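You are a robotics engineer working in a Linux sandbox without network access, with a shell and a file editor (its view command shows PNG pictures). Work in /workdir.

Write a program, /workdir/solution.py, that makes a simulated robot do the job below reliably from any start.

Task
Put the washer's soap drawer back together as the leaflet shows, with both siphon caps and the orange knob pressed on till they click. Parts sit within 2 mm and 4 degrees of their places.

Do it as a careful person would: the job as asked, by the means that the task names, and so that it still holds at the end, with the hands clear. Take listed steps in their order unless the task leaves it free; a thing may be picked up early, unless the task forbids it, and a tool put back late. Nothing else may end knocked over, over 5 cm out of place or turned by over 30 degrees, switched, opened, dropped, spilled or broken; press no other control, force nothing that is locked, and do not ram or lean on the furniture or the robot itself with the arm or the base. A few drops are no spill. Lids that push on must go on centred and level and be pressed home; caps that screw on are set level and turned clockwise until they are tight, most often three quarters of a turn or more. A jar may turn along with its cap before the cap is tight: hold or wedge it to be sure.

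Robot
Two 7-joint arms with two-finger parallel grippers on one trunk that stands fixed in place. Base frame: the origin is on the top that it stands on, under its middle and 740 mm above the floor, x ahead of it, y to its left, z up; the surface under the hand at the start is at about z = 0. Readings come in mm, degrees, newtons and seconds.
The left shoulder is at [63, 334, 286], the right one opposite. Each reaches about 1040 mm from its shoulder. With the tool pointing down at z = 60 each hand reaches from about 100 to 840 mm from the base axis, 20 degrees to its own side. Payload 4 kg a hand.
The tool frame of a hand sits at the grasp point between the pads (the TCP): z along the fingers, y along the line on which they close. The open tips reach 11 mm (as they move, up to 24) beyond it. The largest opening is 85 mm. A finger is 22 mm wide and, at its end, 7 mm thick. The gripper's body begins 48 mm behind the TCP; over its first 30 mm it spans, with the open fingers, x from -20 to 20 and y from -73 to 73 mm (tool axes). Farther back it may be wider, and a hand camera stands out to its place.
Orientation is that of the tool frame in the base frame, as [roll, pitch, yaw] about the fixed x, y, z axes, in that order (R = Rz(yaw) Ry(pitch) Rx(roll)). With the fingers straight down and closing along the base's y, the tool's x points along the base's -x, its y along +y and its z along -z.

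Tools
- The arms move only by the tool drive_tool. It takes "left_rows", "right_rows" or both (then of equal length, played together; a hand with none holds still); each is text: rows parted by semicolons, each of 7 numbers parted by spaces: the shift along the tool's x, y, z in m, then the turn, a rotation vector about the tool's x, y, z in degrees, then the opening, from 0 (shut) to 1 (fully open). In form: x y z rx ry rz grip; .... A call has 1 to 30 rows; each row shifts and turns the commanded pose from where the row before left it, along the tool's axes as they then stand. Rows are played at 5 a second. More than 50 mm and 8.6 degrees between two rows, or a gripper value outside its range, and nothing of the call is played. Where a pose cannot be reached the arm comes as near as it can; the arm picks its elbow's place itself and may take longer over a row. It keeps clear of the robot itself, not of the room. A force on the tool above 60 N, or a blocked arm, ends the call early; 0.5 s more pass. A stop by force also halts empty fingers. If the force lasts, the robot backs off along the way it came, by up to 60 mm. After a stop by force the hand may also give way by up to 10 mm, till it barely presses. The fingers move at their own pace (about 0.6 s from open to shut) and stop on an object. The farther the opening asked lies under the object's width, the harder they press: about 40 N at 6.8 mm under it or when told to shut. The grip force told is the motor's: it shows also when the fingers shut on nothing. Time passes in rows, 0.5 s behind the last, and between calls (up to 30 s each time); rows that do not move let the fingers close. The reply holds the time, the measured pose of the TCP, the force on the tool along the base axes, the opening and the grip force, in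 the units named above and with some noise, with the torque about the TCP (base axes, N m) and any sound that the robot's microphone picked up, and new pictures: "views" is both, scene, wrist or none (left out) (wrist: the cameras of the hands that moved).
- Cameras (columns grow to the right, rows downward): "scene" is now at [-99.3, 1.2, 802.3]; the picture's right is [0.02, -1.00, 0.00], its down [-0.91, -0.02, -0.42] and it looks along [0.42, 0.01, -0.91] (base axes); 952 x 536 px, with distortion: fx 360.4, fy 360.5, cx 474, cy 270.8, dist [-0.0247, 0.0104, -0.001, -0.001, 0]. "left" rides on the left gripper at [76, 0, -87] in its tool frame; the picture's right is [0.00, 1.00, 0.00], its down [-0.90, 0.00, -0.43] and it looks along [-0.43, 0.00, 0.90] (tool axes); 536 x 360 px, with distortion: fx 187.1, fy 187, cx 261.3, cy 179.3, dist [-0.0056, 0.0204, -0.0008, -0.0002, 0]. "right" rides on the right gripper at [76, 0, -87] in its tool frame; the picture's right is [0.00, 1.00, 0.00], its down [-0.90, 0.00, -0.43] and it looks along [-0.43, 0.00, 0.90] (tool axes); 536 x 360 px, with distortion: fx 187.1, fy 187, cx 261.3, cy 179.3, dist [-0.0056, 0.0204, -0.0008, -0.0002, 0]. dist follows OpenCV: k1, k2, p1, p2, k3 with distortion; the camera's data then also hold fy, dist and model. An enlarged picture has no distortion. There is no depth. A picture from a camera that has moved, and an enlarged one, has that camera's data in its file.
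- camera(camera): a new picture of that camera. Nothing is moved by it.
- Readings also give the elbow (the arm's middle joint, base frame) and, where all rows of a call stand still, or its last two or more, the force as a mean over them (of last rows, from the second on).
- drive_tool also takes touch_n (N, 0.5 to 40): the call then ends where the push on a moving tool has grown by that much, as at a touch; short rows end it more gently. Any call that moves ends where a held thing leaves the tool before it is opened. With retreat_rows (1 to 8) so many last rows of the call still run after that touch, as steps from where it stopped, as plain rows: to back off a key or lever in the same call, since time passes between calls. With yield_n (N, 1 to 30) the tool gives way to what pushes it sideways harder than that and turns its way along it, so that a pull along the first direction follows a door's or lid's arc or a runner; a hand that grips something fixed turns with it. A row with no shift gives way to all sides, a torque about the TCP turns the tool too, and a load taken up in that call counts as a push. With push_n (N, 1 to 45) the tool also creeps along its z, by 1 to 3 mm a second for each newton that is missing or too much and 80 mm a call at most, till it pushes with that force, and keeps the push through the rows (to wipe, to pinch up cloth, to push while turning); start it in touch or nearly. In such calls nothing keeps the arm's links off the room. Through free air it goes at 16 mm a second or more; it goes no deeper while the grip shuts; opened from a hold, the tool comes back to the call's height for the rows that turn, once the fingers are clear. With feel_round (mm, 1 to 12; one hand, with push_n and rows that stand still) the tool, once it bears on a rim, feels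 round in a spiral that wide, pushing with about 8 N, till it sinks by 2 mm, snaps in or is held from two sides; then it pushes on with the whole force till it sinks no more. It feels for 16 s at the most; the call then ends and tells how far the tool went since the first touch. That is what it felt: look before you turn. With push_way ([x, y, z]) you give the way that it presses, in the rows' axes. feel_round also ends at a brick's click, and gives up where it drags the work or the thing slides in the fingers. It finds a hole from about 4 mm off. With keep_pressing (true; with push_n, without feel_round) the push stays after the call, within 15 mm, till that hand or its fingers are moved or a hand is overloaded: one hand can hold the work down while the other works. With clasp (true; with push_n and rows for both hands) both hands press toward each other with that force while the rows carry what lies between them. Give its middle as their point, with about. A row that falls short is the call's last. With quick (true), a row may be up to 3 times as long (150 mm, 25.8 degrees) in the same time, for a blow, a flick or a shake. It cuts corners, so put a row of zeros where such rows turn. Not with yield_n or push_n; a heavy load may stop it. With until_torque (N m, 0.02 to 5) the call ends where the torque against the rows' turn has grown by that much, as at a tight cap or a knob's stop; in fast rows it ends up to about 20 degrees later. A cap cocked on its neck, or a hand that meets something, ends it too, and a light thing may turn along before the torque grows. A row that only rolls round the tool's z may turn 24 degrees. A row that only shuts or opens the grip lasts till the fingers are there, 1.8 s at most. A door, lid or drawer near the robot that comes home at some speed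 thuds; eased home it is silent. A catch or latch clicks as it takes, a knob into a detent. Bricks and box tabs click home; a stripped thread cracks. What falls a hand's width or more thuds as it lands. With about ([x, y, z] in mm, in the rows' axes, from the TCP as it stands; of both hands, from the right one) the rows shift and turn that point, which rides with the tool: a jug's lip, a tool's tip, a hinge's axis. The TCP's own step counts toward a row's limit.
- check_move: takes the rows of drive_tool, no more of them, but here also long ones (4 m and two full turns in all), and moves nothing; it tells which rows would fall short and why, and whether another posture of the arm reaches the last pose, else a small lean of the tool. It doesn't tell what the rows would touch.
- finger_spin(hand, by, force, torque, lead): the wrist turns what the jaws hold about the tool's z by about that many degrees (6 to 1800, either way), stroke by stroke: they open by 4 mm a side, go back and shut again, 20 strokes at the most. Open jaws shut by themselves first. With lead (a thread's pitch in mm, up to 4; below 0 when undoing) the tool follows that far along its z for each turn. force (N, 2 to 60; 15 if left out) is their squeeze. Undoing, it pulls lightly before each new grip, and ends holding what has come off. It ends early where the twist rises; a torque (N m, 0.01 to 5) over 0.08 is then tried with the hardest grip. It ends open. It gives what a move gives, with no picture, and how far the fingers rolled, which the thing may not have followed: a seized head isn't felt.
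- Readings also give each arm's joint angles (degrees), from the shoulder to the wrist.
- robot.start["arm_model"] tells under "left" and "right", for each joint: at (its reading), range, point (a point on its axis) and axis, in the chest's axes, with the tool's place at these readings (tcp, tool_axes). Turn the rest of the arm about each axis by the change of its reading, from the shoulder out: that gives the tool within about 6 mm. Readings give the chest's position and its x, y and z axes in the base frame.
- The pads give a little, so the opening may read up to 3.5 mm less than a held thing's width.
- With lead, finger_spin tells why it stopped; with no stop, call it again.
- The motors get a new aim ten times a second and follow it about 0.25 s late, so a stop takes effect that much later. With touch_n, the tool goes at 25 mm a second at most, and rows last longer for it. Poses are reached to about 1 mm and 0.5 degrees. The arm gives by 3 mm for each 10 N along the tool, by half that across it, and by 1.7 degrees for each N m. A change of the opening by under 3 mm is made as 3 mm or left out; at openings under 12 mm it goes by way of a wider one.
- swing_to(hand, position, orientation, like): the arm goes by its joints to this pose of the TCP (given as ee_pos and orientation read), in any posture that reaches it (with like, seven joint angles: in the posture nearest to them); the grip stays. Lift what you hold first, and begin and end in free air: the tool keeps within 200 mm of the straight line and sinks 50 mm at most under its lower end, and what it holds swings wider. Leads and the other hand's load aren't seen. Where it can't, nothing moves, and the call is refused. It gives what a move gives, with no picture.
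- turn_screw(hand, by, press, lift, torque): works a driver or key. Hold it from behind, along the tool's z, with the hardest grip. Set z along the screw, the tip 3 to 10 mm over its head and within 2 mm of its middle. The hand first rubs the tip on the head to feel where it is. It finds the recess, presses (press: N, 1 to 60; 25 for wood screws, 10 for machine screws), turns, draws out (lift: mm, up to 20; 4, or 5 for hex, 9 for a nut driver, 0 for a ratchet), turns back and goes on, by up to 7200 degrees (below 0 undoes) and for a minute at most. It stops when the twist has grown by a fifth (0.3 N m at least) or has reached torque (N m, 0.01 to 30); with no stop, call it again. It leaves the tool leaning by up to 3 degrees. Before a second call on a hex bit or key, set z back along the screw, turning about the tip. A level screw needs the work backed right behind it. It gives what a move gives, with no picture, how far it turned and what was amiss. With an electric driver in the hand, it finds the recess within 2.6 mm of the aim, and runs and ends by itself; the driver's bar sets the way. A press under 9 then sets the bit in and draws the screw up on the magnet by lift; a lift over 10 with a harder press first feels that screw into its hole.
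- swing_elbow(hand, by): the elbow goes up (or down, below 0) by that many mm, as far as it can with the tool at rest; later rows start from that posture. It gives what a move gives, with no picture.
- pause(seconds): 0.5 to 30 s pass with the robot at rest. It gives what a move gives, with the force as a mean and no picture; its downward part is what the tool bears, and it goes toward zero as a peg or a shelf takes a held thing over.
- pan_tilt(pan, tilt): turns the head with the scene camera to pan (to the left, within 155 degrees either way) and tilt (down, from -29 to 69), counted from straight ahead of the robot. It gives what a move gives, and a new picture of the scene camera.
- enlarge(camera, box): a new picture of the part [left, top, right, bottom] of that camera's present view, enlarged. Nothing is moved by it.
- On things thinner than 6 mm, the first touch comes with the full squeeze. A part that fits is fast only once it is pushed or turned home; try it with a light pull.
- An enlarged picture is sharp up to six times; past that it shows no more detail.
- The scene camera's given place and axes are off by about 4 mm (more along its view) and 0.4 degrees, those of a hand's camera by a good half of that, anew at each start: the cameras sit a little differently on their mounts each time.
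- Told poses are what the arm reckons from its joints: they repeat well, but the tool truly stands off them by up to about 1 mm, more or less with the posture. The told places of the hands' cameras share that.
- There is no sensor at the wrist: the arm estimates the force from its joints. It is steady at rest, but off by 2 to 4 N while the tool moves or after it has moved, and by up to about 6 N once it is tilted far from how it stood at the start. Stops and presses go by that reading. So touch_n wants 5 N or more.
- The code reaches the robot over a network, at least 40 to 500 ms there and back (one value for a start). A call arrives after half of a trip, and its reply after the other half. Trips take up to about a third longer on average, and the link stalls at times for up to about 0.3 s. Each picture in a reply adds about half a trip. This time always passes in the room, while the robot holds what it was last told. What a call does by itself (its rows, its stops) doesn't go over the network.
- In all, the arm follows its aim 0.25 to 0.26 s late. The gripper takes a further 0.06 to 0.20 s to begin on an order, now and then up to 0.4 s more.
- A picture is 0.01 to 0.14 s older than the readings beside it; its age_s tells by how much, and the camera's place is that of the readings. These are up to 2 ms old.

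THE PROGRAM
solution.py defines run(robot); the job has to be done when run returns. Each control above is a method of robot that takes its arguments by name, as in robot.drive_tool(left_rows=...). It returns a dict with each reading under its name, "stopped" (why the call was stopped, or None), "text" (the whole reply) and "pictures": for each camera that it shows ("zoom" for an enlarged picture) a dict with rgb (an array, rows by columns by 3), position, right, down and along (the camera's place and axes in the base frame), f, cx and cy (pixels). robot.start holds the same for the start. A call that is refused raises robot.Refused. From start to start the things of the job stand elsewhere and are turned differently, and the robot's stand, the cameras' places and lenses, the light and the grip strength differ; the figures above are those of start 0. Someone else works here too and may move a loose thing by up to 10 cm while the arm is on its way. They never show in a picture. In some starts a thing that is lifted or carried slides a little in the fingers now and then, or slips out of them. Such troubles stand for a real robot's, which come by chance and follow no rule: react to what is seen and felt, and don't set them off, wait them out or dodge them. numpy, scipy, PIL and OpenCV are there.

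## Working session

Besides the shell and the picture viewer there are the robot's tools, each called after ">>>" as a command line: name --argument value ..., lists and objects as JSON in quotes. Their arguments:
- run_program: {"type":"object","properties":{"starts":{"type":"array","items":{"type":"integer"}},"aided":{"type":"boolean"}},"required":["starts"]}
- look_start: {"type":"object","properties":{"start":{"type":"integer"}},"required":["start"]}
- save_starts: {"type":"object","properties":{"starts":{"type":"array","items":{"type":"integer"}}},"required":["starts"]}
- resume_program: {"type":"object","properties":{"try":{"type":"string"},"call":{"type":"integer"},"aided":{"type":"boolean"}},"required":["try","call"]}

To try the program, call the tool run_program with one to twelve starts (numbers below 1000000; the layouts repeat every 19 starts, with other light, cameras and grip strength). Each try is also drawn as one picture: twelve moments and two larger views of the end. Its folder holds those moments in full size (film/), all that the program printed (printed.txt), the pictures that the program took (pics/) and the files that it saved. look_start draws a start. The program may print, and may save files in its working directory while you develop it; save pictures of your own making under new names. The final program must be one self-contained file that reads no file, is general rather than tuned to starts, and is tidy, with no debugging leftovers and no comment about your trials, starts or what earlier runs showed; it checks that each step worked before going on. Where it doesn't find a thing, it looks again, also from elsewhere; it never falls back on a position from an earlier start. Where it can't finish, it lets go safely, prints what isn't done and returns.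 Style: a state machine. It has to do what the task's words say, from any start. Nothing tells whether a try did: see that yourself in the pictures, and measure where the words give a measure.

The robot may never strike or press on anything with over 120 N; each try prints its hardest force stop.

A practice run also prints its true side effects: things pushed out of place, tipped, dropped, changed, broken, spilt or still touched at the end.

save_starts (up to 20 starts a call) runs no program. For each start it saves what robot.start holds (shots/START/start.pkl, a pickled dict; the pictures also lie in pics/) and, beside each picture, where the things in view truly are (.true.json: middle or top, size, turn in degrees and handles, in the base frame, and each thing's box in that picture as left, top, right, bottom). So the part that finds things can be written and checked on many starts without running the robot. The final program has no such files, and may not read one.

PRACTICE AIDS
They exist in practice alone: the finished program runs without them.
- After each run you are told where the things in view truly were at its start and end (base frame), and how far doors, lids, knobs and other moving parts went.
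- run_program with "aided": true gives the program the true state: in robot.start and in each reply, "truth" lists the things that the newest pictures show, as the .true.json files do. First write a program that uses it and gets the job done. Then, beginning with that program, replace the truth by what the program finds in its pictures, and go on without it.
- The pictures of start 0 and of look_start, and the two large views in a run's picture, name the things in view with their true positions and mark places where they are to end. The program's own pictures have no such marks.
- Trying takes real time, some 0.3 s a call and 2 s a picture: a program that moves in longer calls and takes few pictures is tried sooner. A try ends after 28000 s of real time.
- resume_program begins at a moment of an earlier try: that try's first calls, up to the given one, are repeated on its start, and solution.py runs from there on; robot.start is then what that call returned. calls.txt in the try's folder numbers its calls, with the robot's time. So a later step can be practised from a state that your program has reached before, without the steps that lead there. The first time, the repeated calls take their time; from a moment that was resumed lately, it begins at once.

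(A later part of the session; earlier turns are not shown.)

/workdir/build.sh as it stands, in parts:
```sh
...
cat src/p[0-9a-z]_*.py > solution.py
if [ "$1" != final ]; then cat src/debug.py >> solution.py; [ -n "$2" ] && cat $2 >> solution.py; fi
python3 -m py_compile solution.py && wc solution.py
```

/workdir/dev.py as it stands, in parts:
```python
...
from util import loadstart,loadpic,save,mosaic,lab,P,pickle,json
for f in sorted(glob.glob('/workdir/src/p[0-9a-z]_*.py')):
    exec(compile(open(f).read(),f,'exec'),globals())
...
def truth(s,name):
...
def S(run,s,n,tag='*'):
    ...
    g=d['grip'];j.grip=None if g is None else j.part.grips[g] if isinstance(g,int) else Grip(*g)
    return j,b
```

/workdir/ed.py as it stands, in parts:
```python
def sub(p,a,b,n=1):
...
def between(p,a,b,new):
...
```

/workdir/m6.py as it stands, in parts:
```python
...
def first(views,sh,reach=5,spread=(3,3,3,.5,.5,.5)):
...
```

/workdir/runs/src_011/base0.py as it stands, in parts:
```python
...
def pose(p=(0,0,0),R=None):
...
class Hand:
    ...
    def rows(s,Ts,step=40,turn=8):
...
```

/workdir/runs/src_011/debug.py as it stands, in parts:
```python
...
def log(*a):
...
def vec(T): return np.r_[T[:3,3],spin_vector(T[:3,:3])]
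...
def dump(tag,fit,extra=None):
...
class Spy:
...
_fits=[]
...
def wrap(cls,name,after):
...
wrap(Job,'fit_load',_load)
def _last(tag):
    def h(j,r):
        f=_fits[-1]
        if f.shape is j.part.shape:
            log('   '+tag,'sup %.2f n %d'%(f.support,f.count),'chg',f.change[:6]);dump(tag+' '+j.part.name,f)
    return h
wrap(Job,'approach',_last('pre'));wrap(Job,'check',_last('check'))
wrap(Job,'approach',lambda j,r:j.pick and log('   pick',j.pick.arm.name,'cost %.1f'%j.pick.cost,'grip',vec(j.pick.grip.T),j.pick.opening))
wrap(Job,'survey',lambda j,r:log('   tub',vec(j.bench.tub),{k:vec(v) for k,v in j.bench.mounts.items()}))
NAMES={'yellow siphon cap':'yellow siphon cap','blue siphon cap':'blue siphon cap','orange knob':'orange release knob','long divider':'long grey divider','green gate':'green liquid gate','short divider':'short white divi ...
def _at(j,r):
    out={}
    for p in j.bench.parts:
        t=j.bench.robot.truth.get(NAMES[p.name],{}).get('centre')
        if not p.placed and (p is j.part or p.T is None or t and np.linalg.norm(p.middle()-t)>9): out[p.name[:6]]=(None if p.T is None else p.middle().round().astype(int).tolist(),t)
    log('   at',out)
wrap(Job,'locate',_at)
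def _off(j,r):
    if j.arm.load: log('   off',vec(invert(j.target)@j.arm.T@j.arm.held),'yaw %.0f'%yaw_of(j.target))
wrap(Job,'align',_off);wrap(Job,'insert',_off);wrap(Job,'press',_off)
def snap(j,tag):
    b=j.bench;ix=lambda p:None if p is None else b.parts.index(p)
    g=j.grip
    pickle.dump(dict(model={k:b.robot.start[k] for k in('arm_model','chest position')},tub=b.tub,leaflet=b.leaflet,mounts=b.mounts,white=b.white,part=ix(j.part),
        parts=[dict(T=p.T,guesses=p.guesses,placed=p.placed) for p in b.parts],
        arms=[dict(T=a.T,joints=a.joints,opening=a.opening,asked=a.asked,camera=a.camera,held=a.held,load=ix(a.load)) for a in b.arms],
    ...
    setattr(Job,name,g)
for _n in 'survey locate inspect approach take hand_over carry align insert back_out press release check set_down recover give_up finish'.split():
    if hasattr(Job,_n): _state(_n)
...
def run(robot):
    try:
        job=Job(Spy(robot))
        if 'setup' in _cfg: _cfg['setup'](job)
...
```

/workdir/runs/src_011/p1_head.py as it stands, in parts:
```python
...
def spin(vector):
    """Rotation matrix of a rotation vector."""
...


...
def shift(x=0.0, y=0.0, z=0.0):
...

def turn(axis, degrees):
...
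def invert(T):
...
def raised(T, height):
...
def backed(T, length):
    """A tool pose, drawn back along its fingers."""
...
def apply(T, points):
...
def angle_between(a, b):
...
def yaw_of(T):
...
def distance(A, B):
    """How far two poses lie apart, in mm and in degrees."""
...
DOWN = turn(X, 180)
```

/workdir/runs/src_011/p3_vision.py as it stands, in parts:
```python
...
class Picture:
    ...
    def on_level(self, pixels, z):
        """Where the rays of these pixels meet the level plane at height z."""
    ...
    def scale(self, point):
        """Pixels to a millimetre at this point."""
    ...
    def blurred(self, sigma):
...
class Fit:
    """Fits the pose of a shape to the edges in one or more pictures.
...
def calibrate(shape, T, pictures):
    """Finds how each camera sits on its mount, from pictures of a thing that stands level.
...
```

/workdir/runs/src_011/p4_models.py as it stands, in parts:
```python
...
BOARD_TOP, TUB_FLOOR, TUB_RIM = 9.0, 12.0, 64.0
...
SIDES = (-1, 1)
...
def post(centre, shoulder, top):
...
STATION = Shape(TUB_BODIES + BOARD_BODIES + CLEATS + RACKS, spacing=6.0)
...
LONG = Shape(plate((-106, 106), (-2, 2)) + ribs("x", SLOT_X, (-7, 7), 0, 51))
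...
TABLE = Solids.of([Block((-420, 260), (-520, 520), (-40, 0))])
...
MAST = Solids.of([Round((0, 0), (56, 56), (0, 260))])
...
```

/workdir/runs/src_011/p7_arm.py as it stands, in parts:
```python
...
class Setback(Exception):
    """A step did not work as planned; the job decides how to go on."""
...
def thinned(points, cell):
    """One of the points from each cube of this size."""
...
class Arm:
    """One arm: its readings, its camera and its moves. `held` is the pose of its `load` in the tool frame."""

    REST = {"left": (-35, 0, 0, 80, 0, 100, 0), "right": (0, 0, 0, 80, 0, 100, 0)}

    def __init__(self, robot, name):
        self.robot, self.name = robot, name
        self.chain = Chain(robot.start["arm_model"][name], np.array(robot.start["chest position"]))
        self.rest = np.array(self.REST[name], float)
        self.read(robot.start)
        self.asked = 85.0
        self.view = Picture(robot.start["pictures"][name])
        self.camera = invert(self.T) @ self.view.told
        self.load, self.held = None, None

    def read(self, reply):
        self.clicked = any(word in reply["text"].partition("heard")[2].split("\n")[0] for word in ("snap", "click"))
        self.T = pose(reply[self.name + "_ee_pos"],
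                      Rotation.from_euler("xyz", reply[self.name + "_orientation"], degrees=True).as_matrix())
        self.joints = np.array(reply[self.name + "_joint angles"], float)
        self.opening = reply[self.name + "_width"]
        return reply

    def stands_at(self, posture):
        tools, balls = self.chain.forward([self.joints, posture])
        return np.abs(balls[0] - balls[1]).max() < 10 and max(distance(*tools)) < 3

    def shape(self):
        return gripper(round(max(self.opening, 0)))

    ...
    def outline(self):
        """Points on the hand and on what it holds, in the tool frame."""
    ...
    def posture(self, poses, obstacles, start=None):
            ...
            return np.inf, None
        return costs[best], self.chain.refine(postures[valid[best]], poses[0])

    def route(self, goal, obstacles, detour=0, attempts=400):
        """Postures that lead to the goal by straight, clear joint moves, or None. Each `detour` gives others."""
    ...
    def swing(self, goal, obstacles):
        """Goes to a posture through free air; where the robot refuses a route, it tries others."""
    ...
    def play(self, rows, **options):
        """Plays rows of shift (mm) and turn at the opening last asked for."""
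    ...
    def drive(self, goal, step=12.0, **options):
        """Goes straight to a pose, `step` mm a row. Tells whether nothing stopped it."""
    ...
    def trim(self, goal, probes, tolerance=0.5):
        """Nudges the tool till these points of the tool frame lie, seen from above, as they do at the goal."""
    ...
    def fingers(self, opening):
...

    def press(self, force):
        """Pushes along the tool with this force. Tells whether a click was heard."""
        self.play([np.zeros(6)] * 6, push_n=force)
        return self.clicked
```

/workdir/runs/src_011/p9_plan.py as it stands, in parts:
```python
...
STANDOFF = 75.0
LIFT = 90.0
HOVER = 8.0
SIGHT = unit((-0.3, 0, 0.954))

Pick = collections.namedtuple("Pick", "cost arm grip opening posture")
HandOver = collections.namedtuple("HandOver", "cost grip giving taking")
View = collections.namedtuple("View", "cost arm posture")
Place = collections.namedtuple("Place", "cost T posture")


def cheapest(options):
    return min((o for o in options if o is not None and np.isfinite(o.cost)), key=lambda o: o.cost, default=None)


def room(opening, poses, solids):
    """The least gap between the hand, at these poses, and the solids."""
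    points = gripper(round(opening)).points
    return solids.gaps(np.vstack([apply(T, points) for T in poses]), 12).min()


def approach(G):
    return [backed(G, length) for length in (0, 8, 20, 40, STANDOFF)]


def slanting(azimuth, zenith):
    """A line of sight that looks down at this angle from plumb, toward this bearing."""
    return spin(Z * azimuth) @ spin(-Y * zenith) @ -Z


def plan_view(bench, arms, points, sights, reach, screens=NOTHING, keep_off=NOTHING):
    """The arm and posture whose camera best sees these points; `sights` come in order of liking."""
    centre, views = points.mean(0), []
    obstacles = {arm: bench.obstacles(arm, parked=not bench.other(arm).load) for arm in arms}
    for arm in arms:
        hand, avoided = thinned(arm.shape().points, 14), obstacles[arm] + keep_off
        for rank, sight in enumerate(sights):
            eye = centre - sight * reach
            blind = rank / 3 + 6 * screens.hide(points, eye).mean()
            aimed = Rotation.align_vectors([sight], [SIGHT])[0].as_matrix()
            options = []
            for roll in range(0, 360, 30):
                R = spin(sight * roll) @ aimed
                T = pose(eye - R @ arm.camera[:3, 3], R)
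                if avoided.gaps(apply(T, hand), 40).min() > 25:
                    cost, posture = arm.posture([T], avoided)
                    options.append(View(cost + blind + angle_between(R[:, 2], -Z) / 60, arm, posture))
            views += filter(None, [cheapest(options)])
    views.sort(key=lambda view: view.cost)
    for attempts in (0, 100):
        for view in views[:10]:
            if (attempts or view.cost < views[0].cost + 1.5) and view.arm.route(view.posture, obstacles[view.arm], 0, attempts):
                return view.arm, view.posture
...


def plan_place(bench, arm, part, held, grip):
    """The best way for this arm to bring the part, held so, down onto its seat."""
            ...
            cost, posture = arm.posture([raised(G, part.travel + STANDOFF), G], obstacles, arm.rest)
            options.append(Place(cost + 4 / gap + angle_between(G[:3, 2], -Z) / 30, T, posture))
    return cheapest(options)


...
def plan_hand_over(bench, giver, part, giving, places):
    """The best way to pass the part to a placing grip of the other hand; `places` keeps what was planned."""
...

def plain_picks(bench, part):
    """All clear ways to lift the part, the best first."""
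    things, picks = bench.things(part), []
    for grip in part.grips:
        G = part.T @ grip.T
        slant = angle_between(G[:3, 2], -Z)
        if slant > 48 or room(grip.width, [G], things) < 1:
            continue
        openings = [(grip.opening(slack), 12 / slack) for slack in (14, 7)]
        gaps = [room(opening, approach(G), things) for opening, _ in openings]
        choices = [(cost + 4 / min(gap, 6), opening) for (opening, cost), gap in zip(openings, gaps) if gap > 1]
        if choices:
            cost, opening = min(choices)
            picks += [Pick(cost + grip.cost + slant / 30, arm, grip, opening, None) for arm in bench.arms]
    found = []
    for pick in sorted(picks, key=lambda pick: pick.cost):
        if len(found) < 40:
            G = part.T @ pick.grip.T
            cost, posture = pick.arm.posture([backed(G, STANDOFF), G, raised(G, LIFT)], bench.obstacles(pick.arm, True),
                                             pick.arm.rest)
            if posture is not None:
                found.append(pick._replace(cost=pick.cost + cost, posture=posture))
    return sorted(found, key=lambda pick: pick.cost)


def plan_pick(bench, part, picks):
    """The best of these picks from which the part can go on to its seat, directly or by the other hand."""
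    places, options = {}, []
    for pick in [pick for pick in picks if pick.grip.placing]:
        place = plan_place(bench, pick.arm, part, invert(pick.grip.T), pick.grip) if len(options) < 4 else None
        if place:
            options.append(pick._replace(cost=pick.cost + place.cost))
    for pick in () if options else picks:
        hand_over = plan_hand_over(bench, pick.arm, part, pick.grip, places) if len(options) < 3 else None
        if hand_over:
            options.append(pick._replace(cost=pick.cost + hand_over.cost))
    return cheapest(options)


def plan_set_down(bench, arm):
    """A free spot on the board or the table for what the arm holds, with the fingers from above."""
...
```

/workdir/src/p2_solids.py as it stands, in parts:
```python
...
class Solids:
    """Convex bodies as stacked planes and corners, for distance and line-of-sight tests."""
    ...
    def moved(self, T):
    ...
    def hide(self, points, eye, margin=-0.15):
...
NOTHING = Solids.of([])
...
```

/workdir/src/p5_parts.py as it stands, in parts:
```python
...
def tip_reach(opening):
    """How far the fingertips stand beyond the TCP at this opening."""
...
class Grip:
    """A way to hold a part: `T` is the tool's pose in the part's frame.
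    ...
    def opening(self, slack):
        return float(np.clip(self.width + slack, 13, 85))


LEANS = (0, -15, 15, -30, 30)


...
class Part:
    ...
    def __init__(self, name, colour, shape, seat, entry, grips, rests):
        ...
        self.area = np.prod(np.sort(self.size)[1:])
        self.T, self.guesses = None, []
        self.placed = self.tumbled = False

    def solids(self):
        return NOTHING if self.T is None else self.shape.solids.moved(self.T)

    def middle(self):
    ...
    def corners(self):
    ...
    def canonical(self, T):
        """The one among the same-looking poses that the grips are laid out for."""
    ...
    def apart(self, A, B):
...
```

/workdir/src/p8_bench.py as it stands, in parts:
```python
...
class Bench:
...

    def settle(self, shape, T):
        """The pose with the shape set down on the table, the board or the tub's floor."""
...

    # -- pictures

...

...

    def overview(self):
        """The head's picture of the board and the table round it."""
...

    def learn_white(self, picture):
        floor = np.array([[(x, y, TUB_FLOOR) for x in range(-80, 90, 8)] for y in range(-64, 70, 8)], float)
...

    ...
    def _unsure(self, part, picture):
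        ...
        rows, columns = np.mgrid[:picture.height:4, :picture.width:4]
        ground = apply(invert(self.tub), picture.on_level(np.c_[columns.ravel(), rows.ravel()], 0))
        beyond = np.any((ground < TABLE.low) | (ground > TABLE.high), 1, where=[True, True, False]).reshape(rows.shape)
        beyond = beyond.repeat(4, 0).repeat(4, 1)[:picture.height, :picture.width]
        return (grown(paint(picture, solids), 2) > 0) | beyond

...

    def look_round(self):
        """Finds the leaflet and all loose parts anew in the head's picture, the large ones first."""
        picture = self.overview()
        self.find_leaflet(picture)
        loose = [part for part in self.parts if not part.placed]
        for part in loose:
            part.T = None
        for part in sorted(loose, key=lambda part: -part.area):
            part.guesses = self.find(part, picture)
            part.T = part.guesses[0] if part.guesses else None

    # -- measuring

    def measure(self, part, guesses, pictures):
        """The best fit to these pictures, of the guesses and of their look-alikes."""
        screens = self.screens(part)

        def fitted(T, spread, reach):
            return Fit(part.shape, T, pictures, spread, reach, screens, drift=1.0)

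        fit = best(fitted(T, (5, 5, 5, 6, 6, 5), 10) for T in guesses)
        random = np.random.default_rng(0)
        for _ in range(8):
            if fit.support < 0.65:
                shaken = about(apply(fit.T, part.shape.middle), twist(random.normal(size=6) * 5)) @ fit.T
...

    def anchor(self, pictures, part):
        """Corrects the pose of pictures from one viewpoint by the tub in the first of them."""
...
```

```bash
cd /workdir && python3 - <<'EOF'
from ed import *
# ---------------- arm
sub('p7_arm.py',"""        self.rest = np.array(self.REST[name], float)
        self.read(robot.start)
""","""        self.rest = np.array(self.REST[name], float)
        self.load, self.held, self.clicked = None, None, False
        self.whim, self.random = 0.0, np.random.default_rng(0)
        self.read(robot.start)
""")
sub('p7_arm.py',"""        self.load, self.held = None, None

    def read(self, reply):
        self.clicked = any(word in reply["text"].partition("heard")[2].split("\\n")[0] for word in ("snap", "click"))
""","""
    def read(self, reply):
""")
sub('p7_arm.py',"""        self.opening = reply[self.name + "_width"]
""","""        self.opening = reply[self.name + "_width"]
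        heard = reply["text"].partition("heard:")[2].partition("\\n")[0]
        self.clicked |= "snap" in heard or "click" in heard
        if self.load and self.opening < 0.8:
            self.load.lose(self.T @ self.held)
            self.load = None
            raise Setback("it slipped out of the fingers")
""")
sub('p7_arm.py','''    """One arm: its readings, its camera and its moves. `held` is the pose of its `load` in the tool frame."""
''','''    """One arm: its readings, its camera and its moves.

    `held` is the pose of its `load` in the tool frame. `whim` blurs the costs of
    its postures, so that a step that failed is tried in another way.
    """
''')
sub('p7_arm.py',"return costs[best], self.chain.refine","return costs[best] + self.whim * self.random.random(), self.chain.refine")
between('p7_arm.py',"    def press(self","","""    def press(self, force):
        self.play([np.zeros(6)] * 6, push_n=force)
""")
# ---------------- part
sub('p5_parts.py',"""        self.T, self.guesses = None, []
""","""        self.T, self.guesses, self.lost_at = None, [], None
""")
sub('p5_parts.py',"""    def solids(self):""","""    def lose(self, T):
        self.T, self.lost_at, self.tumbled = None, T, True

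    def solids(self):""")
# ---------------- bench
between('p8_bench.py',"    def settle(self","    # -- pictures",'''    def ground(self, points):
        """The height of the table, the board or the tub's floor under these points."""
        x, y, _ = apply(invert(self.tub), points).T
        return self.tub[2, 3] + np.select([(abs(x) < 107) & (abs(y) < 82), (abs(x + 10) < 140) & (abs(y) < 360)], [TUB_FLOOR, BOARD_TOP])

    def settle(self, shape, T):
        """The pose with the shape set down on the ground."""
        return raised(T, self.ground(apply(T, shape.middle)) - apply(T, shape.corners)[:, 2].min())

    def on_table(self, points):
        local = apply(invert(self.tub), points)[..., :2]
        return np.all((local > TABLE.low[0, :2]) & (local < TABLE.high[0, :2]), -1)

''')
between('p8_bench.py',"    def overview(self)","    def learn_white",'''    def overview(self, arm=None):
        """A picture of the board and the table round it."""
        return self.close_up(arm, apply(self.tub, [(x, y, 0) for x in (-260, 200) for y in (-440, 440)]), 0)

''')
between('p8_bench.py',"        ground = apply(invert(self.tub), picture.on_level","        beyond = beyond.repeat","""        beyond = ~self.on_table(picture.on_level(np.c_[columns.ravel(), rows.ravel()], 0)).reshape(rows.shape)
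""")
between('p8_bench.py',"    def look_round","    # -- measuring",'''    def look_round(self):
        """Finds the leaflet and all loose parts anew in the head's picture, the large ones first."""
        picture = self.overview()
        self.find_leaflet(picture)
        loose = {part: part.T for part in self.parts if not part.placed}
        for part in loose:
            part.T = None
        for part in sorted(loose, key=lambda part: -part.area):
            part.guesses = self.find(part, picture)
            part.T = part.guesses[0] if part.guesses else loose[part]
        return picture

    def spots(self, part, picture, earlier=None):
        """Where a picture shows the part's colour though no other thing has it, or though it didn't earlier."""
        fresh = ~self._unsure(part, picture)
        if earlier:
            fresh |= np.abs(picture.blurred(1.5) - earlier.blurred(1.5)).max(2) > 14
        mask = fresh & (colour_map(picture, part.colour, self.white[picture.camera]) > 0.5)
        _, _, stats, centres = cv2.connectedComponentsWithStats(ndimage.binary_opening(mask, np.ones((3, 3))).astype(np.uint8))
        places = picture.on_level(centres, 30)
        return [places[i] for i in 1 + np.argsort(-stats[1:, 4])[:3]
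                if stats[i, 4] > 0.03 * part.area * picture.scale(places[i]) ** 2 and self.on_table(places[i])]

''')
sub('p8_bench.py',"""    def anchor(self""",'''    def sits(self, part, T):
        """Whether the part, at this pose, is in its place; a cap or the knob may still want pressing."""
        local = invert(self.seat(part)) @ part.canonical(T)
        rise = np.clip(local[2, 3], -2, part.travel - 4 if part.round else 0)
        off, angle = part.apart(raised(local, -rise), np.eye(4))
        return off < 2.5 and angle < (8 if part.round else 3.5)

    def anchor(self''')
# ---------------- plans
between('p9_plan.py',"Pick = coll","def room(",'''View = collections.namedtuple("View", "cost arm posture")
Pick = collections.namedtuple("Pick", "cost arm posture grip opening")
Place = collections.namedtuple("Place", "cost arm posture T")
HandOver = collections.namedtuple("HandOver", "cost grip giving taking")


def ranked(options):
    return sorted((o for o in options if o is not None and np.isfinite(o.cost)), key=lambda o: o.cost)


def cheapest(options):
    return next(iter(ranked(options)), None)


def reachable(bench, options):
    """Those of the options, the cheapest first, to whose posture the arm has a clear way."""
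    for option in ranked(options):
        obstacles = bench.obstacles(option.arm, parked=not bench.other(option.arm).load)
        if option.arm.route(option.posture, obstacles, attempts=50):
            yield option


''')
between('p9_plan.py',"def plan_view","def plan_place",'''def plan_view(bench, arms, points, sights, reach, screens=NOTHING, keep_off=NOTHING):
    """The arm and posture whose camera best sees these points; `sights` come in order of liking."""
    centre, views = points.mean(0), []
    for arm in arms:
        hand = thinned(arm.shape().points, 14)
        obstacles = bench.obstacles(arm, parked=not bench.other(arm).load) + keep_off
        for rank, sight in enumerate(sights):
            eye = centre - sight * reach
            blind = rank / 3 + 6 * screens.hide(points, eye).mean()
            aimed = Rotation.align_vectors([sight], [SIGHT])[0].as_matrix()
            options = []
            for roll in range(0, 360, 30):
                R = spin(sight * roll) @ aimed
                T = pose(eye - R @ arm.camera[:3, 3], R)
                if obstacles.gaps(apply(T, hand), 40).min() > 25:
                    cost, posture = arm.posture([T], obstacles)
                    options.append(View(cost + blind + angle_between(R[:, 2], -Z) / 60, arm, posture))
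            views.append(cheapest(options))
    return next(reachable(bench, views), None)


''')
sub('p9_plan.py',"-Z) / 30, T, posture))","-Z) / 30, arm, posture, T))")
between('p9_plan.py',"def plain_picks","",'''def plain_picks(bench, part):
    """The clear ways to lift the part, the best first."""
    things, grips = bench.things(part), []
    for grip in part.grips:
        G = part.T @ grip.T
        slant = angle_between(G[:3, 2], -Z)
        if slant < 65 and room(grip.width, [G], things) > 1:
            gaps = {slack: room(grip.opening(slack), approach(G), things) for slack in (14, 7)}
            choices = [(12 / slack + 4 / min(gap, 6), grip.opening(slack)) for slack, gap in gaps.items() if gap > 1]
            if choices:
                grips.append((min(choices)[0] + grip.cost + slant / 30, grip, min(choices)[1]))
    picks = []
    obstacles = {arm: bench.obstacles(arm, parked=True) for arm in bench.arms}
    for (cost, grip, opening), arm in itertools.product(sorted(grips, key=lambda option: option[0]), bench.arms):
        G = part.T @ grip.T
        more, posture = arm.posture([backed(G, STANDOFF), G, raised(G, LIFT)], obstacles[arm], arm.rest)
        if posture is not None:
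            picks.append(Pick(cost + more, arm, posture, grip, opening))
        if len(picks) == 60:
            break
    return picks


def plan_pick(bench, part):
    """The best pick from which the part can go on to its seat, directly or by the other hand; else any."""
    picks, places, options = plain_picks(bench, part), {}, []
    for pick in reachable(bench, [pick for pick in picks if pick.grip.placing]):
        place = plan_place(bench, pick.arm, part, invert(pick.grip.T), pick.grip)
        options += [pick._replace(cost=pick.cost + place.cost)] if place else []
        if len(options) == 4:
            break
    for pick in () if options else itertools.islice(reachable(bench, picks), 30):
        hand_over = plan_hand_over(bench, pick.arm, part, pick.grip, places)
        options += [pick._replace(cost=pick.cost + hand_over.cost)] if hand_over else []
        if len(options) == 3:
            break
    return cheapest(options) or next(reachable(bench, picks), None)


def plan_set_down(bench, arm):
    """A free, level spot in the head's view for what the arm holds, with the fingers from above."""
    part, things, obstacles = arm.load, bench.things(), bench.obstacles(arm)
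    tall = things.high[:, 2] > BOARD_TOP + 2
    beside = Solids(things.planes[tall], things.corners[tall])
    spots = apply(bench.tub, [(x, y, 20) for x in range(-240, 101, 20) for y in range(-340, 441, 20)])
    screens = sum((a.solids(a.rest) for a in bench.arms), beside)
    spots = spots[~screens.hide(spots, bench.head.eye, 15)]
    costs = (np.linalg.norm(spots - arm.T[:3, 3], axis=1) / 300 + (bench.ground(spots) < 5)
             - beside.gaps(spots, part.size.max() / 2 + 50) / 20)
    outward = -arm.held[2, :3]
    axis = np.argmax(np.abs(outward))
    lying = pose(R=Rotation.align_vectors([Z], [np.eye(3)[axis] * np.sign(outward[axis])])[0].as_matrix())
    options = []
    for index, angle in itertools.product(np.argsort(costs)[:150], range(0, 360, 30)):
        T = bench.settle(part.shape, shift(*spots[index]) @ turn(Z, angle) @ lying @ shift(*-part.shape.middle))
        G = T @ invert(arm.held)
        around = np.vstack([apply(T, part.shape.corners) + 15 * s * way for s in SIDES for way in (X, Y)])
        if np.ptp(bench.ground(around)) == 0 and (gap := beside.gaps(apply(G, arm.outline()), 30).min()) > 6:
            cost, posture = arm.posture([raised(G, LIFT), G], obstacles)
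            options += [Place(cost + costs[index] + 40 / gap, arm, posture, T)] if posture is not None else []
        if len(options) == 40:
            break
    return next(reachable(bench, options), None)
''')
EOF
cat > src/pa_job.py <<'EOF'


# -------------------------------------------------------------------- the job

TOUCH = 8.0
PRESSES = (25.0, 35.0, 45.0)
NUDGES = ((0, 0), (0, 0), (0.8, 0), (-0.8, 0), (0, 0.8), (0, -0.8))
SETBACKS_PER_PART = 6


def bearing_of(direction):
    return float(np.degrees(np.arctan2(direction[1], direction[0])))


class Job:
    """The state machine. Each state is a method that returns the next one, or None at the end."""

    def __init__(self, robot):
        self.bench = Bench(robot)
        self.setbacks = collections.Counter()
        self.first_looks = {}
        self.part = self.arm = self.grip = self.target = None
        self.misses = 0

    def run(self):
        state = self.survey
        while state:
            try:
                state = state()
            except (Setback, self.bench.robot.Refused) as setback:
                print(f"{self.part.name if self.part else 'drawer'}: {setback}")
                self.setbacks[self.part] += 1
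                state = self.recover if self.setbacks[self.part] < SETBACKS_PER_PART else self.give_up

    # -- helpers

    def park(self, *arms):
        for arm in arms or self.bench.arms:
            arm.swing(arm.rest, self.bench.obstacles(arm))

    def move(self, arm, posture):
        """Swings an arm to a posture, once the other one, if it is idle, is out of the way."""
        other = self.bench.other(arm)
        if not other.load:
            self.park(other)
        arm.swing(posture, self.bench.obstacles(arm))

    def go_round(self, arms, points, bearings, zeniths, reach, screens=NOTHING):
        """Points a hand's camera at these points from each bearing in turn, and yields its arm."""
        for bearing in bearings:
            sights = [slanting(bearing + aside, zenith) for zenith in zeniths for aside in (15, -15, 45, -45)]
            view = plan_view(self.bench, arms, points, sights, reach, screens + MAST)
            if view:
                self.move(view.arm, view.posture)
                yield view.arm

    def tool_at(self, height):
        """The tool's pose that holds the part this far above its seat."""
        return raised(self.target, height) @ invert(self.arm.held)

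    def height(self):
        """How far the held part is above its seat."""
        return (self.arm.T @ self.arm.held)[2, 3] - self.target[2, 3]

    def refit(self, arm):
        """Corrects where the part lies by the camera of the hand that is about to take it."""
        bench, part = self.bench, self.part
        picture = bench.close_up(arm, part.corners())
        fit = Fit(part.shape, part.T, [picture], (1.5, 1.5, 0.3, 0.1, 0.1, 0.3), 4, bench.screens(part))
        if fit.count > 40 and fit.support < 0.42:
            raise Setback("it has been moved")
        part.T = fit.T

    def close_on(self, arm, grip):
        """Brings the open fingers round the part, by eye and then by feel, and shuts them."""
        part = self.part
        above = backed(part.T @ grip.T, 42)
        free = arm.drive(above, 4, touch_n=TOUCH)
        if free:
            self.refit(arm)
            G = part.T @ grip.T
            arm.trim(backed(G, 42), [Z * 20], 0.7)
            free = arm.drive(G, 3, touch_n=TOUCH) or distance(arm.T, G)[0] < 3
        if free:
            arm.fingers(0)
        if not free or not grip.fits(arm.opening):
            arm.fingers(max(arm.opening, grip.opening(10)))
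            arm.drive(backed(above, STANDOFF - 42), 6)
            raise Setback("the fingers missed it" if free else "the fingers met something")
        held = invert(arm.T) @ part.T
        arm.load, arm.held = part, shift(y=-apply(held, grip.T[:3, 3])[1]) @ held
        self.arm, self.grip = arm, grip

    def fit_load(self, pictures, drift):
        """Measures how the part sits between the fingers. Tells whether it has slid there."""
        arm, part = self.arm, self.part
        before, pads, screens = arm.T @ arm.held, arm.T @ shift(z=14), self.bench.screens(part)
        fit = Fit(part.shape, before, pictures, (2, 0.7, 2, 0.7, 3, 0.7), 5, screens, pads, drift)
        if fit.support < 0.7:
            turned = [pads @ turn(Y, angle) @ invert(pads) @ before for angle in range(-90, 91, 15)]
            wide = [Fit(part.shape, T, pictures, (9, 0.7, 9, 0.7, 8, 0.7), 18, screens, pads, drift) for T in turned]
            fit = max(wide + [fit], key=lambda fit: fit.evidence)
        if fit.support < 0.45:
            raise Setback("it does not show in the fingers")
        part.T, arm.held = fit.T, invert(arm.T) @ fit.T
        slid = np.any(np.greater(part.apart(invert(self.grip.T), arm.held), (4, 7)))
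        if slid:
            self.grip = Grip(invert(arm.held), self.grip.width, 0, self.grip.placing)
        return slid

    def tub_pictures(self, arms, part=None):
        """Pictures of the tub, or of a part in or over it, with the cameras' poses set right by the tub."""
        bench, pictures = self.bench, []
        points = apply(bench.tub, [(x, y, 40) for x in (-130, 110) for y in (-90, 90)])
        for arm in arms:
            views = [bench.close_up(arm, np.vstack([points, part.corners()]) if part else points)]
            if part and part.size.max() < 150:
                views.append(bench.close_up(arm, part.corners()))
            pictures += bench.anchor(views, part)[-1:]
        return pictures

    def shows_in_place(self, part, pictures):
        """Whether the pictures show the part in its place; None if too little of it is in sight."""
        fit = Fit(part.shape, part.T, pictures, (1.5, 1.5, 2.5, 1.5, 1.5, 1.5), 5, self.bench.screens(part), drift=0.2)
        return None if fit.count < 80 else fit.support > 0.45 and self.bench.sits(part, fit.T)

    # -- states: finding

    def survey(self):
        """Finds the board, and learns how the three cameras sit on their mounts."""
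        bench = self.bench
        self.park()
        for pan, tilt in ((0, 62), (0, 69), (20, 55), (-20, 55)):
            rough = find_board(bench.turn_head(pan, tilt))
            fit = None if rough is None else Fit(STATION, rough, [bench.head], (10, 10, 6, 0.4, 0.4, 2), 20)
            if fit and fit.support > 0.4:
                break
        else:
            raise Setback("the board does not show")
        bench.tub = shift(*fit.T[:2, 3]) @ turn(Z, yaw_of(fit.T))
        pictures = [bench.overview()]
        bench.find_leaflet(pictures[0])
        centre = apply(bench.tub, [(0, 0, 40)])
        for arm in bench.arms:
            bearings = bearing_of(centre[0] - arm.chain.shoulder) + np.array([90, 180, 270])
            pictures += [bench.close_up(arm, centre, 145) for _ in self.go_round([arm], centre, bearings, [20], 270)]
        bench.mounts, bench.tub = calibrate(STATION, bench.tub, pictures)
        for picture in pictures:
            bench.learn_white(picture)
        return self.next_step

    def next_step(self):
        self.part = next((part for part in self.bench.parts if not part.placed), None)
        for arm in self.bench.arms:
            arm.whim = 1.5 * max(self.setbacks[self.part] - 1, 0)
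        return self.locate if self.part else self.review

    def locate(self):
        """Finds the loose parts with the head's camera."""
        self.park()
        self.first_looks.setdefault(self.part, self.bench.look_round())
        return self.inspect if self.part.guesses else self.search

    def inspect(self):
        """Measures the part and its near neighbours from two sides."""
        bench, part = self.bench, self.part
        points = thinned(apply(part.T, part.shape.points), 10)
        near = [p for p in bench.parts if not p.placed and p.guesses and p.solids().gaps(points).min() < 45]
        pictures = {p: [bench.close_up(None, p.corners())] for p in near}
        if part.round:
            across = part.T[:3, 2] if abs(part.T[2, 2]) < 0.8 else X
        else:
            across = np.cross(Z, part.T[:3, np.argmax(part.size)])
        bearings = bearing_of(across) + np.array([0, 180])
        for arm in self.go_round(bench.arms, points, bearings, (38, 22), 185 + part.size.max() / 5, bench.screens(part)):
            for p in near:
                pictures[p].append(bench.close_up(arm, p.corners()))
            if part.shape is LONG:
                pictures[part].append(bench.close_up(arm, part.middle(), 48))
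        fits = {p: bench.measure(p, p.guesses, pictures[p]) for p in near}
        for p, fit in fits.items():
            if fit.support > 0.5:
                p.T = p.canonical(fit.T)
        return self.choose if fits[part].support > 0.7 else self.search

    def search(self):
        """Looks from three sides, wherever something of it may show, for a part that does not lie as expected."""
        bench, part = self.bench, self.part
        seeds = [T for T in (part.T, part.lost_at) if T is not None]
        part.lose(part.lost_at)
        self.park()
        spots = bench.spots(part, bench.overview(), self.first_looks[part])
        spots += [apply(bench.settle(part.shape, T), part.shape.middle) + 20 * Z for T in seeds]
        spots += [spot for arm in bench.arms for spot in bench.spots(part, bench.overview(arm))]
        tried, half = [], 30 + part.size.max() / 2
        for spot in spots:
            if len(tried) == 4 or any(np.linalg.norm(spot - other) < 0.6 * half for other in tried):
                continue
            tried.append(spot)
            points = spot + 15 * np.vstack([np.eye(3), -np.eye(3)])
            arms = self.go_round(bench.arms, points, (0, 120, 240), (25, 14), 190 + half, bench.screens(part))
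            pictures = [bench.close_up(arm, spot, half) for arm in itertools.chain([None], arms)]
            guesses = hunt(part, [bench.clues(part, picture, spot) for picture in pictures], spot, seeds + [bench.seat(part)])
            fit = bench.measure(part, guesses, pictures)
            if fit.support > 0.58:
                part.T = part.canonical(fit.T)
                return self.choose
        raise Setback("it does not show")

    # -- states: fetching

    def choose(self):
        """Goes to the part to take it, unless it has fallen into its place."""
        bench, part = self.bench, self.part
        for arm in bench.arms:
            arm.clicked = False
        if bench.sits(part, part.T):
            self.target = bench.seat(part)
            return self.reach_over if part.round else self.check
        pick = plan_pick(bench, part)
        if not pick:
            raise Setback("there is no room for the fingers")
        self.arm, self.grip = pick.arm, pick.grip
        self.arm.fingers(pick.opening)
        self.move(pick.arm, pick.posture)
        self.refit(pick.arm)
        return self.take

    def take(self):
        arm = self.arm
        self.close_on(arm, self.grip)
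        start = arm.T
        arm.drive(raised(start, 16), 3)
        arm.drive(raised(start, LIFT), 10)
        return self.carry if self.grip.placing else self.hand_over

    def hand_over(self):
        """Passes a part that did not stand upright to the other hand, which takes it by its top."""
        bench, part = self.bench, self.part
        giver, giving, taker = self.arm, self.grip, bench.other(self.arm)
        self.park(taker)
        plan = plan_hand_over(bench, giver, part, giving, {})
        if not plan:
            return self.set_down
        self.move(giver, plan.giving)
        part.T = giver.T @ giver.held
        if self.fit_load([bench.close_up(giver, part.corners(), 25)], 0):
            return self.hand_over
        taker.fingers(plan.grip.opening(12))
        self.move(taker, plan.taking)
        if self.fit_load([bench.close_up(arm, part.corners(), 20) for arm in bench.arms], 1.0):
            return self.hand_over
        self.close_on(taker, plan.grip)
        giver.load = None
        giver.fingers(giving.opening(10))
        giver.drive(backed(giver.T, STANDOFF), 8)
        return self.carry

    def carry(self):
        """Brings the part over its seat, and the other hand's camera beside it."""
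        bench, part, arm = self.bench, self.part, self.arm
        place = plan_place(bench, arm, part, arm.held, self.grip)
        if not place:
            return self.set_down
        self.target, self.misses = place.T, 0
        self.move(arm, place.posture)
        arm.drive(self.tool_at(part.travel + 30), 8)
        part.T = arm.T @ arm.held
        points = thinned(apply(raised(self.target, part.travel + HOVER), part.shape.points), 10)
        bearings = sorted(range(0, 360, 30), key=lambda a: abs(slanting(a, 90) @ arm.T[:3, 0]))[:10]
        sights = [slanting(a, zenith) for a in bearings for zenith in (58, 70)]
        screens = arm.shape().solids.moved(self.tool_at(part.travel + HOVER)) + bench.screens(part)
        sweep = sum((arm.shape().solids.moved(self.tool_at(h)) for h in (0, part.travel + STANDOFF)), NOTHING)
        view = plan_view(bench, [bench.other(arm)], points, sights, 270, screens, sweep)
        if view:
            self.move(view.arm, view.posture)
        return self.align

    # -- states: fitting

    def align(self):
        """Lines the part up just over its guides."""
        bench, arm, part = self.bench, self.arm, self.part
        for _ in range(5):
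            arm.fingers(0)
            part.T = arm.T @ arm.held
            if self.fit_load(self.tub_pictures([*bench.arms, None], part), 0.2):
                seated = self.tool_at(0)
                if distance(arm.T, seated)[1] > 8 or room(self.grip.opening(8), [seated], bench.things(part)) < 1:
                    arm.drive(raised(arm.T, STANDOFF), 8)
                    return self.carry
            goal = shift(*NUDGES[self.misses]) @ self.tool_at(part.travel + HOVER)
            feet = apply(arm.held, [(x, y, 0) for x in (part.shape.low[0], part.shape.high[0])
                                    for y in (part.shape.low[1], part.shape.high[1])])
            close = np.linalg.norm(apply(arm.T, feet) - apply(goal, feet), axis=1).max() < 2.5
            if not close and not arm.drive(goal, 4, touch_n=TOUCH):
                raise Setback("it met something above its place")
            arm.trim(goal, feet)
            if close:
                return self.insert
        raise Setback("it does not come to rest over its place")

    def insert(self):
        """Lowers the part by feel."""
        arm, part = self.arm, self.part
        arm.drive(raised(arm.T, -self.height() - 5), 1.5, touch_n=TOUCH)
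        return self.release if self.height() < (part.travel - 4 if part.round else 3) else self.back_out

    def back_out(self):
        self.arm.drive(raised(self.arm.T, self.part.travel + HOVER - self.height()), 3)
        self.misses += 1
        if self.misses == len(NUDGES):
            raise Setback("it does not go into its place")
        return self.align

    def release(self):
        arm, part = self.arm, self.part
        part.T, arm.load = raised(self.target, max(self.height(), 0) if part.round else 0), None
        arm.fingers(self.grip.opening(8))
        arm.drive(backed(arm.T, 35), 4)
        arm.drive(raised(arm.T, STANDOFF - 35), 10)
        return self.press if part.round and not arm.clicked else self.check

    def reach_over(self):
        """Brings a hand over a cap or the knob that sits loose on its post."""
        bench, part = self.bench, self.part
        tips = Grip(pose(Z * (part.size[2] + tip_reach(0)), DOWN[:3, :3]), 0, 0, True)
        place = next(reachable(bench, [plan_place(bench, arm, part, invert(tips.T), tips) for arm in bench.arms]), None)
        if not place:
            raise Setback("no hand reaches its post")
        self.arm = place.arm
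        self.move(place.arm, place.posture)
        return self.press

    def press(self):
        """Presses a cap or the knob on with the shut fingertips, harder each time, till it clicks."""
        arm, part = self.arm, self.part
        upright = Rotation.align_vectors([-Z], [arm.T[:3, 2]])[0].as_matrix() @ arm.T[:3, :3]
        home = pose(apply(self.target, Z * (part.size[2] + tip_reach(0))), upright)
        above = raised(home, part.T[2, 3] - self.target[2, 3] + HOVER)
        arm.fingers(0)
        arm.drive(above, 8)
        arm.trim(above, [Z * 24], 0.8)
        arm.drive(raised(home, -7), 1.5, touch_n=TOUCH)
        for force in PRESSES if arm.T[2, 3] > home[2, 3] - 3 else ():
            if not arm.clicked:
                arm.press(force)
        arm.drive(raised(arm.T, STANDOFF), 8)
        if not arm.clicked:
            raise Setback("it does not click")
        part.T = self.target
        return self.check

    def check(self):
        """Measures whether the part sits in its place."""
        if not self.shows_in_place(self.part, self.tub_pictures([*self.bench.arms, None], self.part)):
            raise Setback("it does not sit in its place")
        self.part.T, self.part.placed = self.target, True
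        return self.next_step

    def review(self):
        """Looks the finished drawer over from both sides and from the head."""
        bench = self.bench
        arms = self.go_round(bench.arms, apply(bench.tub, [(0, 0, 50)]), (90, 270), (25, 15), 280)
        pictures = self.tub_pictures(arms)
        self.park()
        pictures += self.tub_pictures([None])
        for part in bench.parts:
            if self.shows_in_place(part, pictures) is False:
                self.part, part.placed = part, False
                raise Setback("it has left its place")
        print("The soap drawer is together.")

    # -- states: setbacks

    def set_down(self):
        """Lays the part on a free spot, to take it anew."""
        self.lay_down(self.arm)
        raise Setback("laid down to be taken anew")

    def lay_down(self, arm):
        place = plan_set_down(self.bench, arm)
        if not place:
            raise Setback("there is no free spot")
        self.move(arm, place.posture)
        G = place.T @ invert(arm.held)
        if arm.drive(raised(G, 25), 5, touch_n=TOUCH):
            arm.drive(raised(G, -8), 1.5, touch_n=TOUCH)
        part, arm.load = arm.load, None
        part.T, part.tumbled = place.T, True
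        arm.fingers(min(arm.opening + 14, 85))
        arm.drive(backed(arm.T, 40), 5)
        arm.drive(raised(arm.T, LIFT - 40), 10)

    def clear_hands(self):
        """Lifts both hands clear and lays down what they still hold."""
        for arm in self.bench.arms:
            if arm.T[2, 3] < 140:
                arm.drive(raised(arm.T, 150 - arm.T[2, 3]), 5)
        for arm in self.bench.arms:
            if arm.load:
                self.lay_down(arm)

    def recover(self):
        self.clear_hands()
        return self.next_step if self.bench.white else self.survey

    def give_up(self):
        for step in (self.clear_hands, self.park):
            try:
                step()
            except (Setback, self.bench.robot.Refused) as setback:
                print(setback)
        print("Not done:", ", ".join(part.name for part in self.bench.parts if not part.placed))


def run(robot):
    Job(robot).run()
EOF
python3 - <<'EOF'
import sys;sys.path.insert(0,'/workdir')
from ed import *
sub('p5_parts.py',"""        return float(np.clip(self.width + slack, 13, 85))
""","""        return float(np.clip(self.width + slack, 13, 85))

    def fits(self, opening):
        return max(self.width - 4, 0.8) < opening < self.width + 3
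""")
# debug hooks
between('debug.py',"def _last(tag):","wrap(Job,'survey'","""def _last(tag):
    def h(j,r,*a):
        f=_fits[-1]
        log('   '+tag,'sup %.2f n %d'%(f.support,f.count),'chg',f.change[:6],r if tag=='check' else '')
        if f.support<.7: dump(tag,f)
    return h
wrap(Job,'refit',_last('pre'));wrap(Job,'shows_in_place',_last('check'))
_pp=plan_pick
def plan_pick(b,p):
    t=time.process_time();k=_pp(b,p)
    if k: log('   pick',k.arm.name,'cost %.1f'%k.cost,'grip',vec(k.grip.T),k.grip.width,k.grip.placing,'slant %.0f'%angle_between((p.T@k.grip.T)[:3,2],-Z),'cpu %.0f'%(time.process_time()-t))
    return k
_hunt=hunt
def hunt(part,clues,spot,seeds):
    g=_hunt(part,clues,spot,seeds);t=_J[0].bench.robot.truth.get(NAMES[part.name],{})
    log('   hunt spot',spot.round(),'truth',t.get('centre'),t.get('tilt'));snap(_J[0],'hunt',dict(spot=spot,seeds=seeds,truth=t));return g
_J=[None]
""")
sub('debug.py',"def snap(j,tag):","def snap(j,tag,extra=None):")
sub('debug.py',"pickle.dump(dict(model=","pickle.dump(dict(extra=extra,model=")
sub('debug.py',"guesses=p.guesses,placed=p.placed)","guesses=p.guesses,placed=p.placed,tumbled=p.tumbled,lost_at=p.lost_at)")
sub('debug.py',"'survey locate inspect approach take hand_over carry align insert back_out press release check set_down recover give_up finish'","'survey locate inspect search choose take hand_over carry align insert back_out reach_over press release check set_down recover give_up review'")
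sub('debug.py',"job=Job(Spy(robot))","job=_J[0]=Job(Spy(robot))")
sub('debug.py',"""    if j.arm.load: log('   off'""","""    if j.arm and j.arm.load: log('   off'""")
EOF
sed -i "s/    return j,b$/    j.extra=d.get('extra');return j,b/" dev.py
cat > m20.py <<'EOF'
from dev import *
for s,n in((11,194),(10,163),(9,27),(2,117)):
    j,b=S(11,s,n,'approach');p=j.part
    t=time.time();k=plan_pick(b,p);print(s,len(p.grips),time.time()-t,k.arm.name,'%.1f'%k.cost,vec(k.grip.T),k.grip.placing,k.grip.width,k.posture.round())
j,b=S(11,9,64,'set_down');a=j.arm;t=time.time()
k=plan_set_down(b,a);print(time.time()-t,k.cost,vec(invert(b.tub)@k.T))
print([len(p.grips) for p in b.parts])
EOF
python3 m20.py
```

```text
11 450 9.809335231781006 left 7.1 [-18.31   0.    13.85 109.58   0.   142.8 ] False 24.8 [ 67.  50.  -0.  72. -12.  41.  31.]
10 450 1.15885329246521 right 7.0 [ -6.15   0.    29.81 178.46  -0.    23.49] True 24.8 [-12.  25.   0. 120. -16.  40. -60.]
9 550 3.212327718734741 right 17.3 [ -21.51   -4.57   14.2  -136.54  -14.35 -104.77] False 20.8 [ -5.  28.   0. 118. -12.  50.  21.]
2 550 2.011319398880005 right 9.5 [-17.45   3.71  19.4   74.54  60.36  60.36] False 38.8 [  7.  17.   0. 133.   7.  41.   6.]
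0.3115978240966797 0.9359734164139473 [ -10.31 -176.81   19.46  -90.72   52.42   90.71]
[550, 550, 450, 350, 390, 390, 120, 310]
```

```bash
cd /workdir && cat build.sh lg.sh && wc -l src/*.py
```

```text
#!/bin/bash
# usage: build.sh final | dev [cfgfile]
cd /workdir
cat src/p[0-9a-z]_*.py > solution.py
if [ "$1" != final ]; then cat src/debug.py >> solution.py; [ -n "$2" ] && cat $2 >> solution.py; fi
python3 -m py_compile solution.py && wc solution.py
#!/bin/bash
# lg.sh run : setbacks with context
for d in $(ls -d runs/$(printf %03d $1)_start* | sort -V); do echo "== $d $(tail -1 $d/log.txt)"; awk '/^ *[0-9.]+ #[0-9]+ [A-Z_]+ /{st=$3" "$4} /SETBACK|SLID|thud|BACK_OUT|Traceback|Error|pop|limit/{s=$0; sub(/^ +/,"",s); gsub(/ +/," ",s); if (s~/SLID/) {sub(/chg.*vs grip/,"",s)}; sub(/stopped \((left|right) hand\): /,"",s); sub(/; the commanded pose.* one/,"",s); print "  ["st"] " substr(s,1,'${2:-150}')}' $d/log.txt; done
   127 src/base0.py
   124 src/debug.py
    21 src/e1.py
    32 src/e2.py
    64 src/e3.py
    23 src/e4.py
   108 src/p1_head.py
   188 src/p2_solids.py
   241 src/p3_vision.py
    82 src/p4_models.py
   175 src/p5_parts.py
   206 src/p6_search.py
   289 src/p7_arm.py
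   205 src/p8_bench.py
   202 src/p9_plan.py
   418 src/pa_job.py
  2505 total
```

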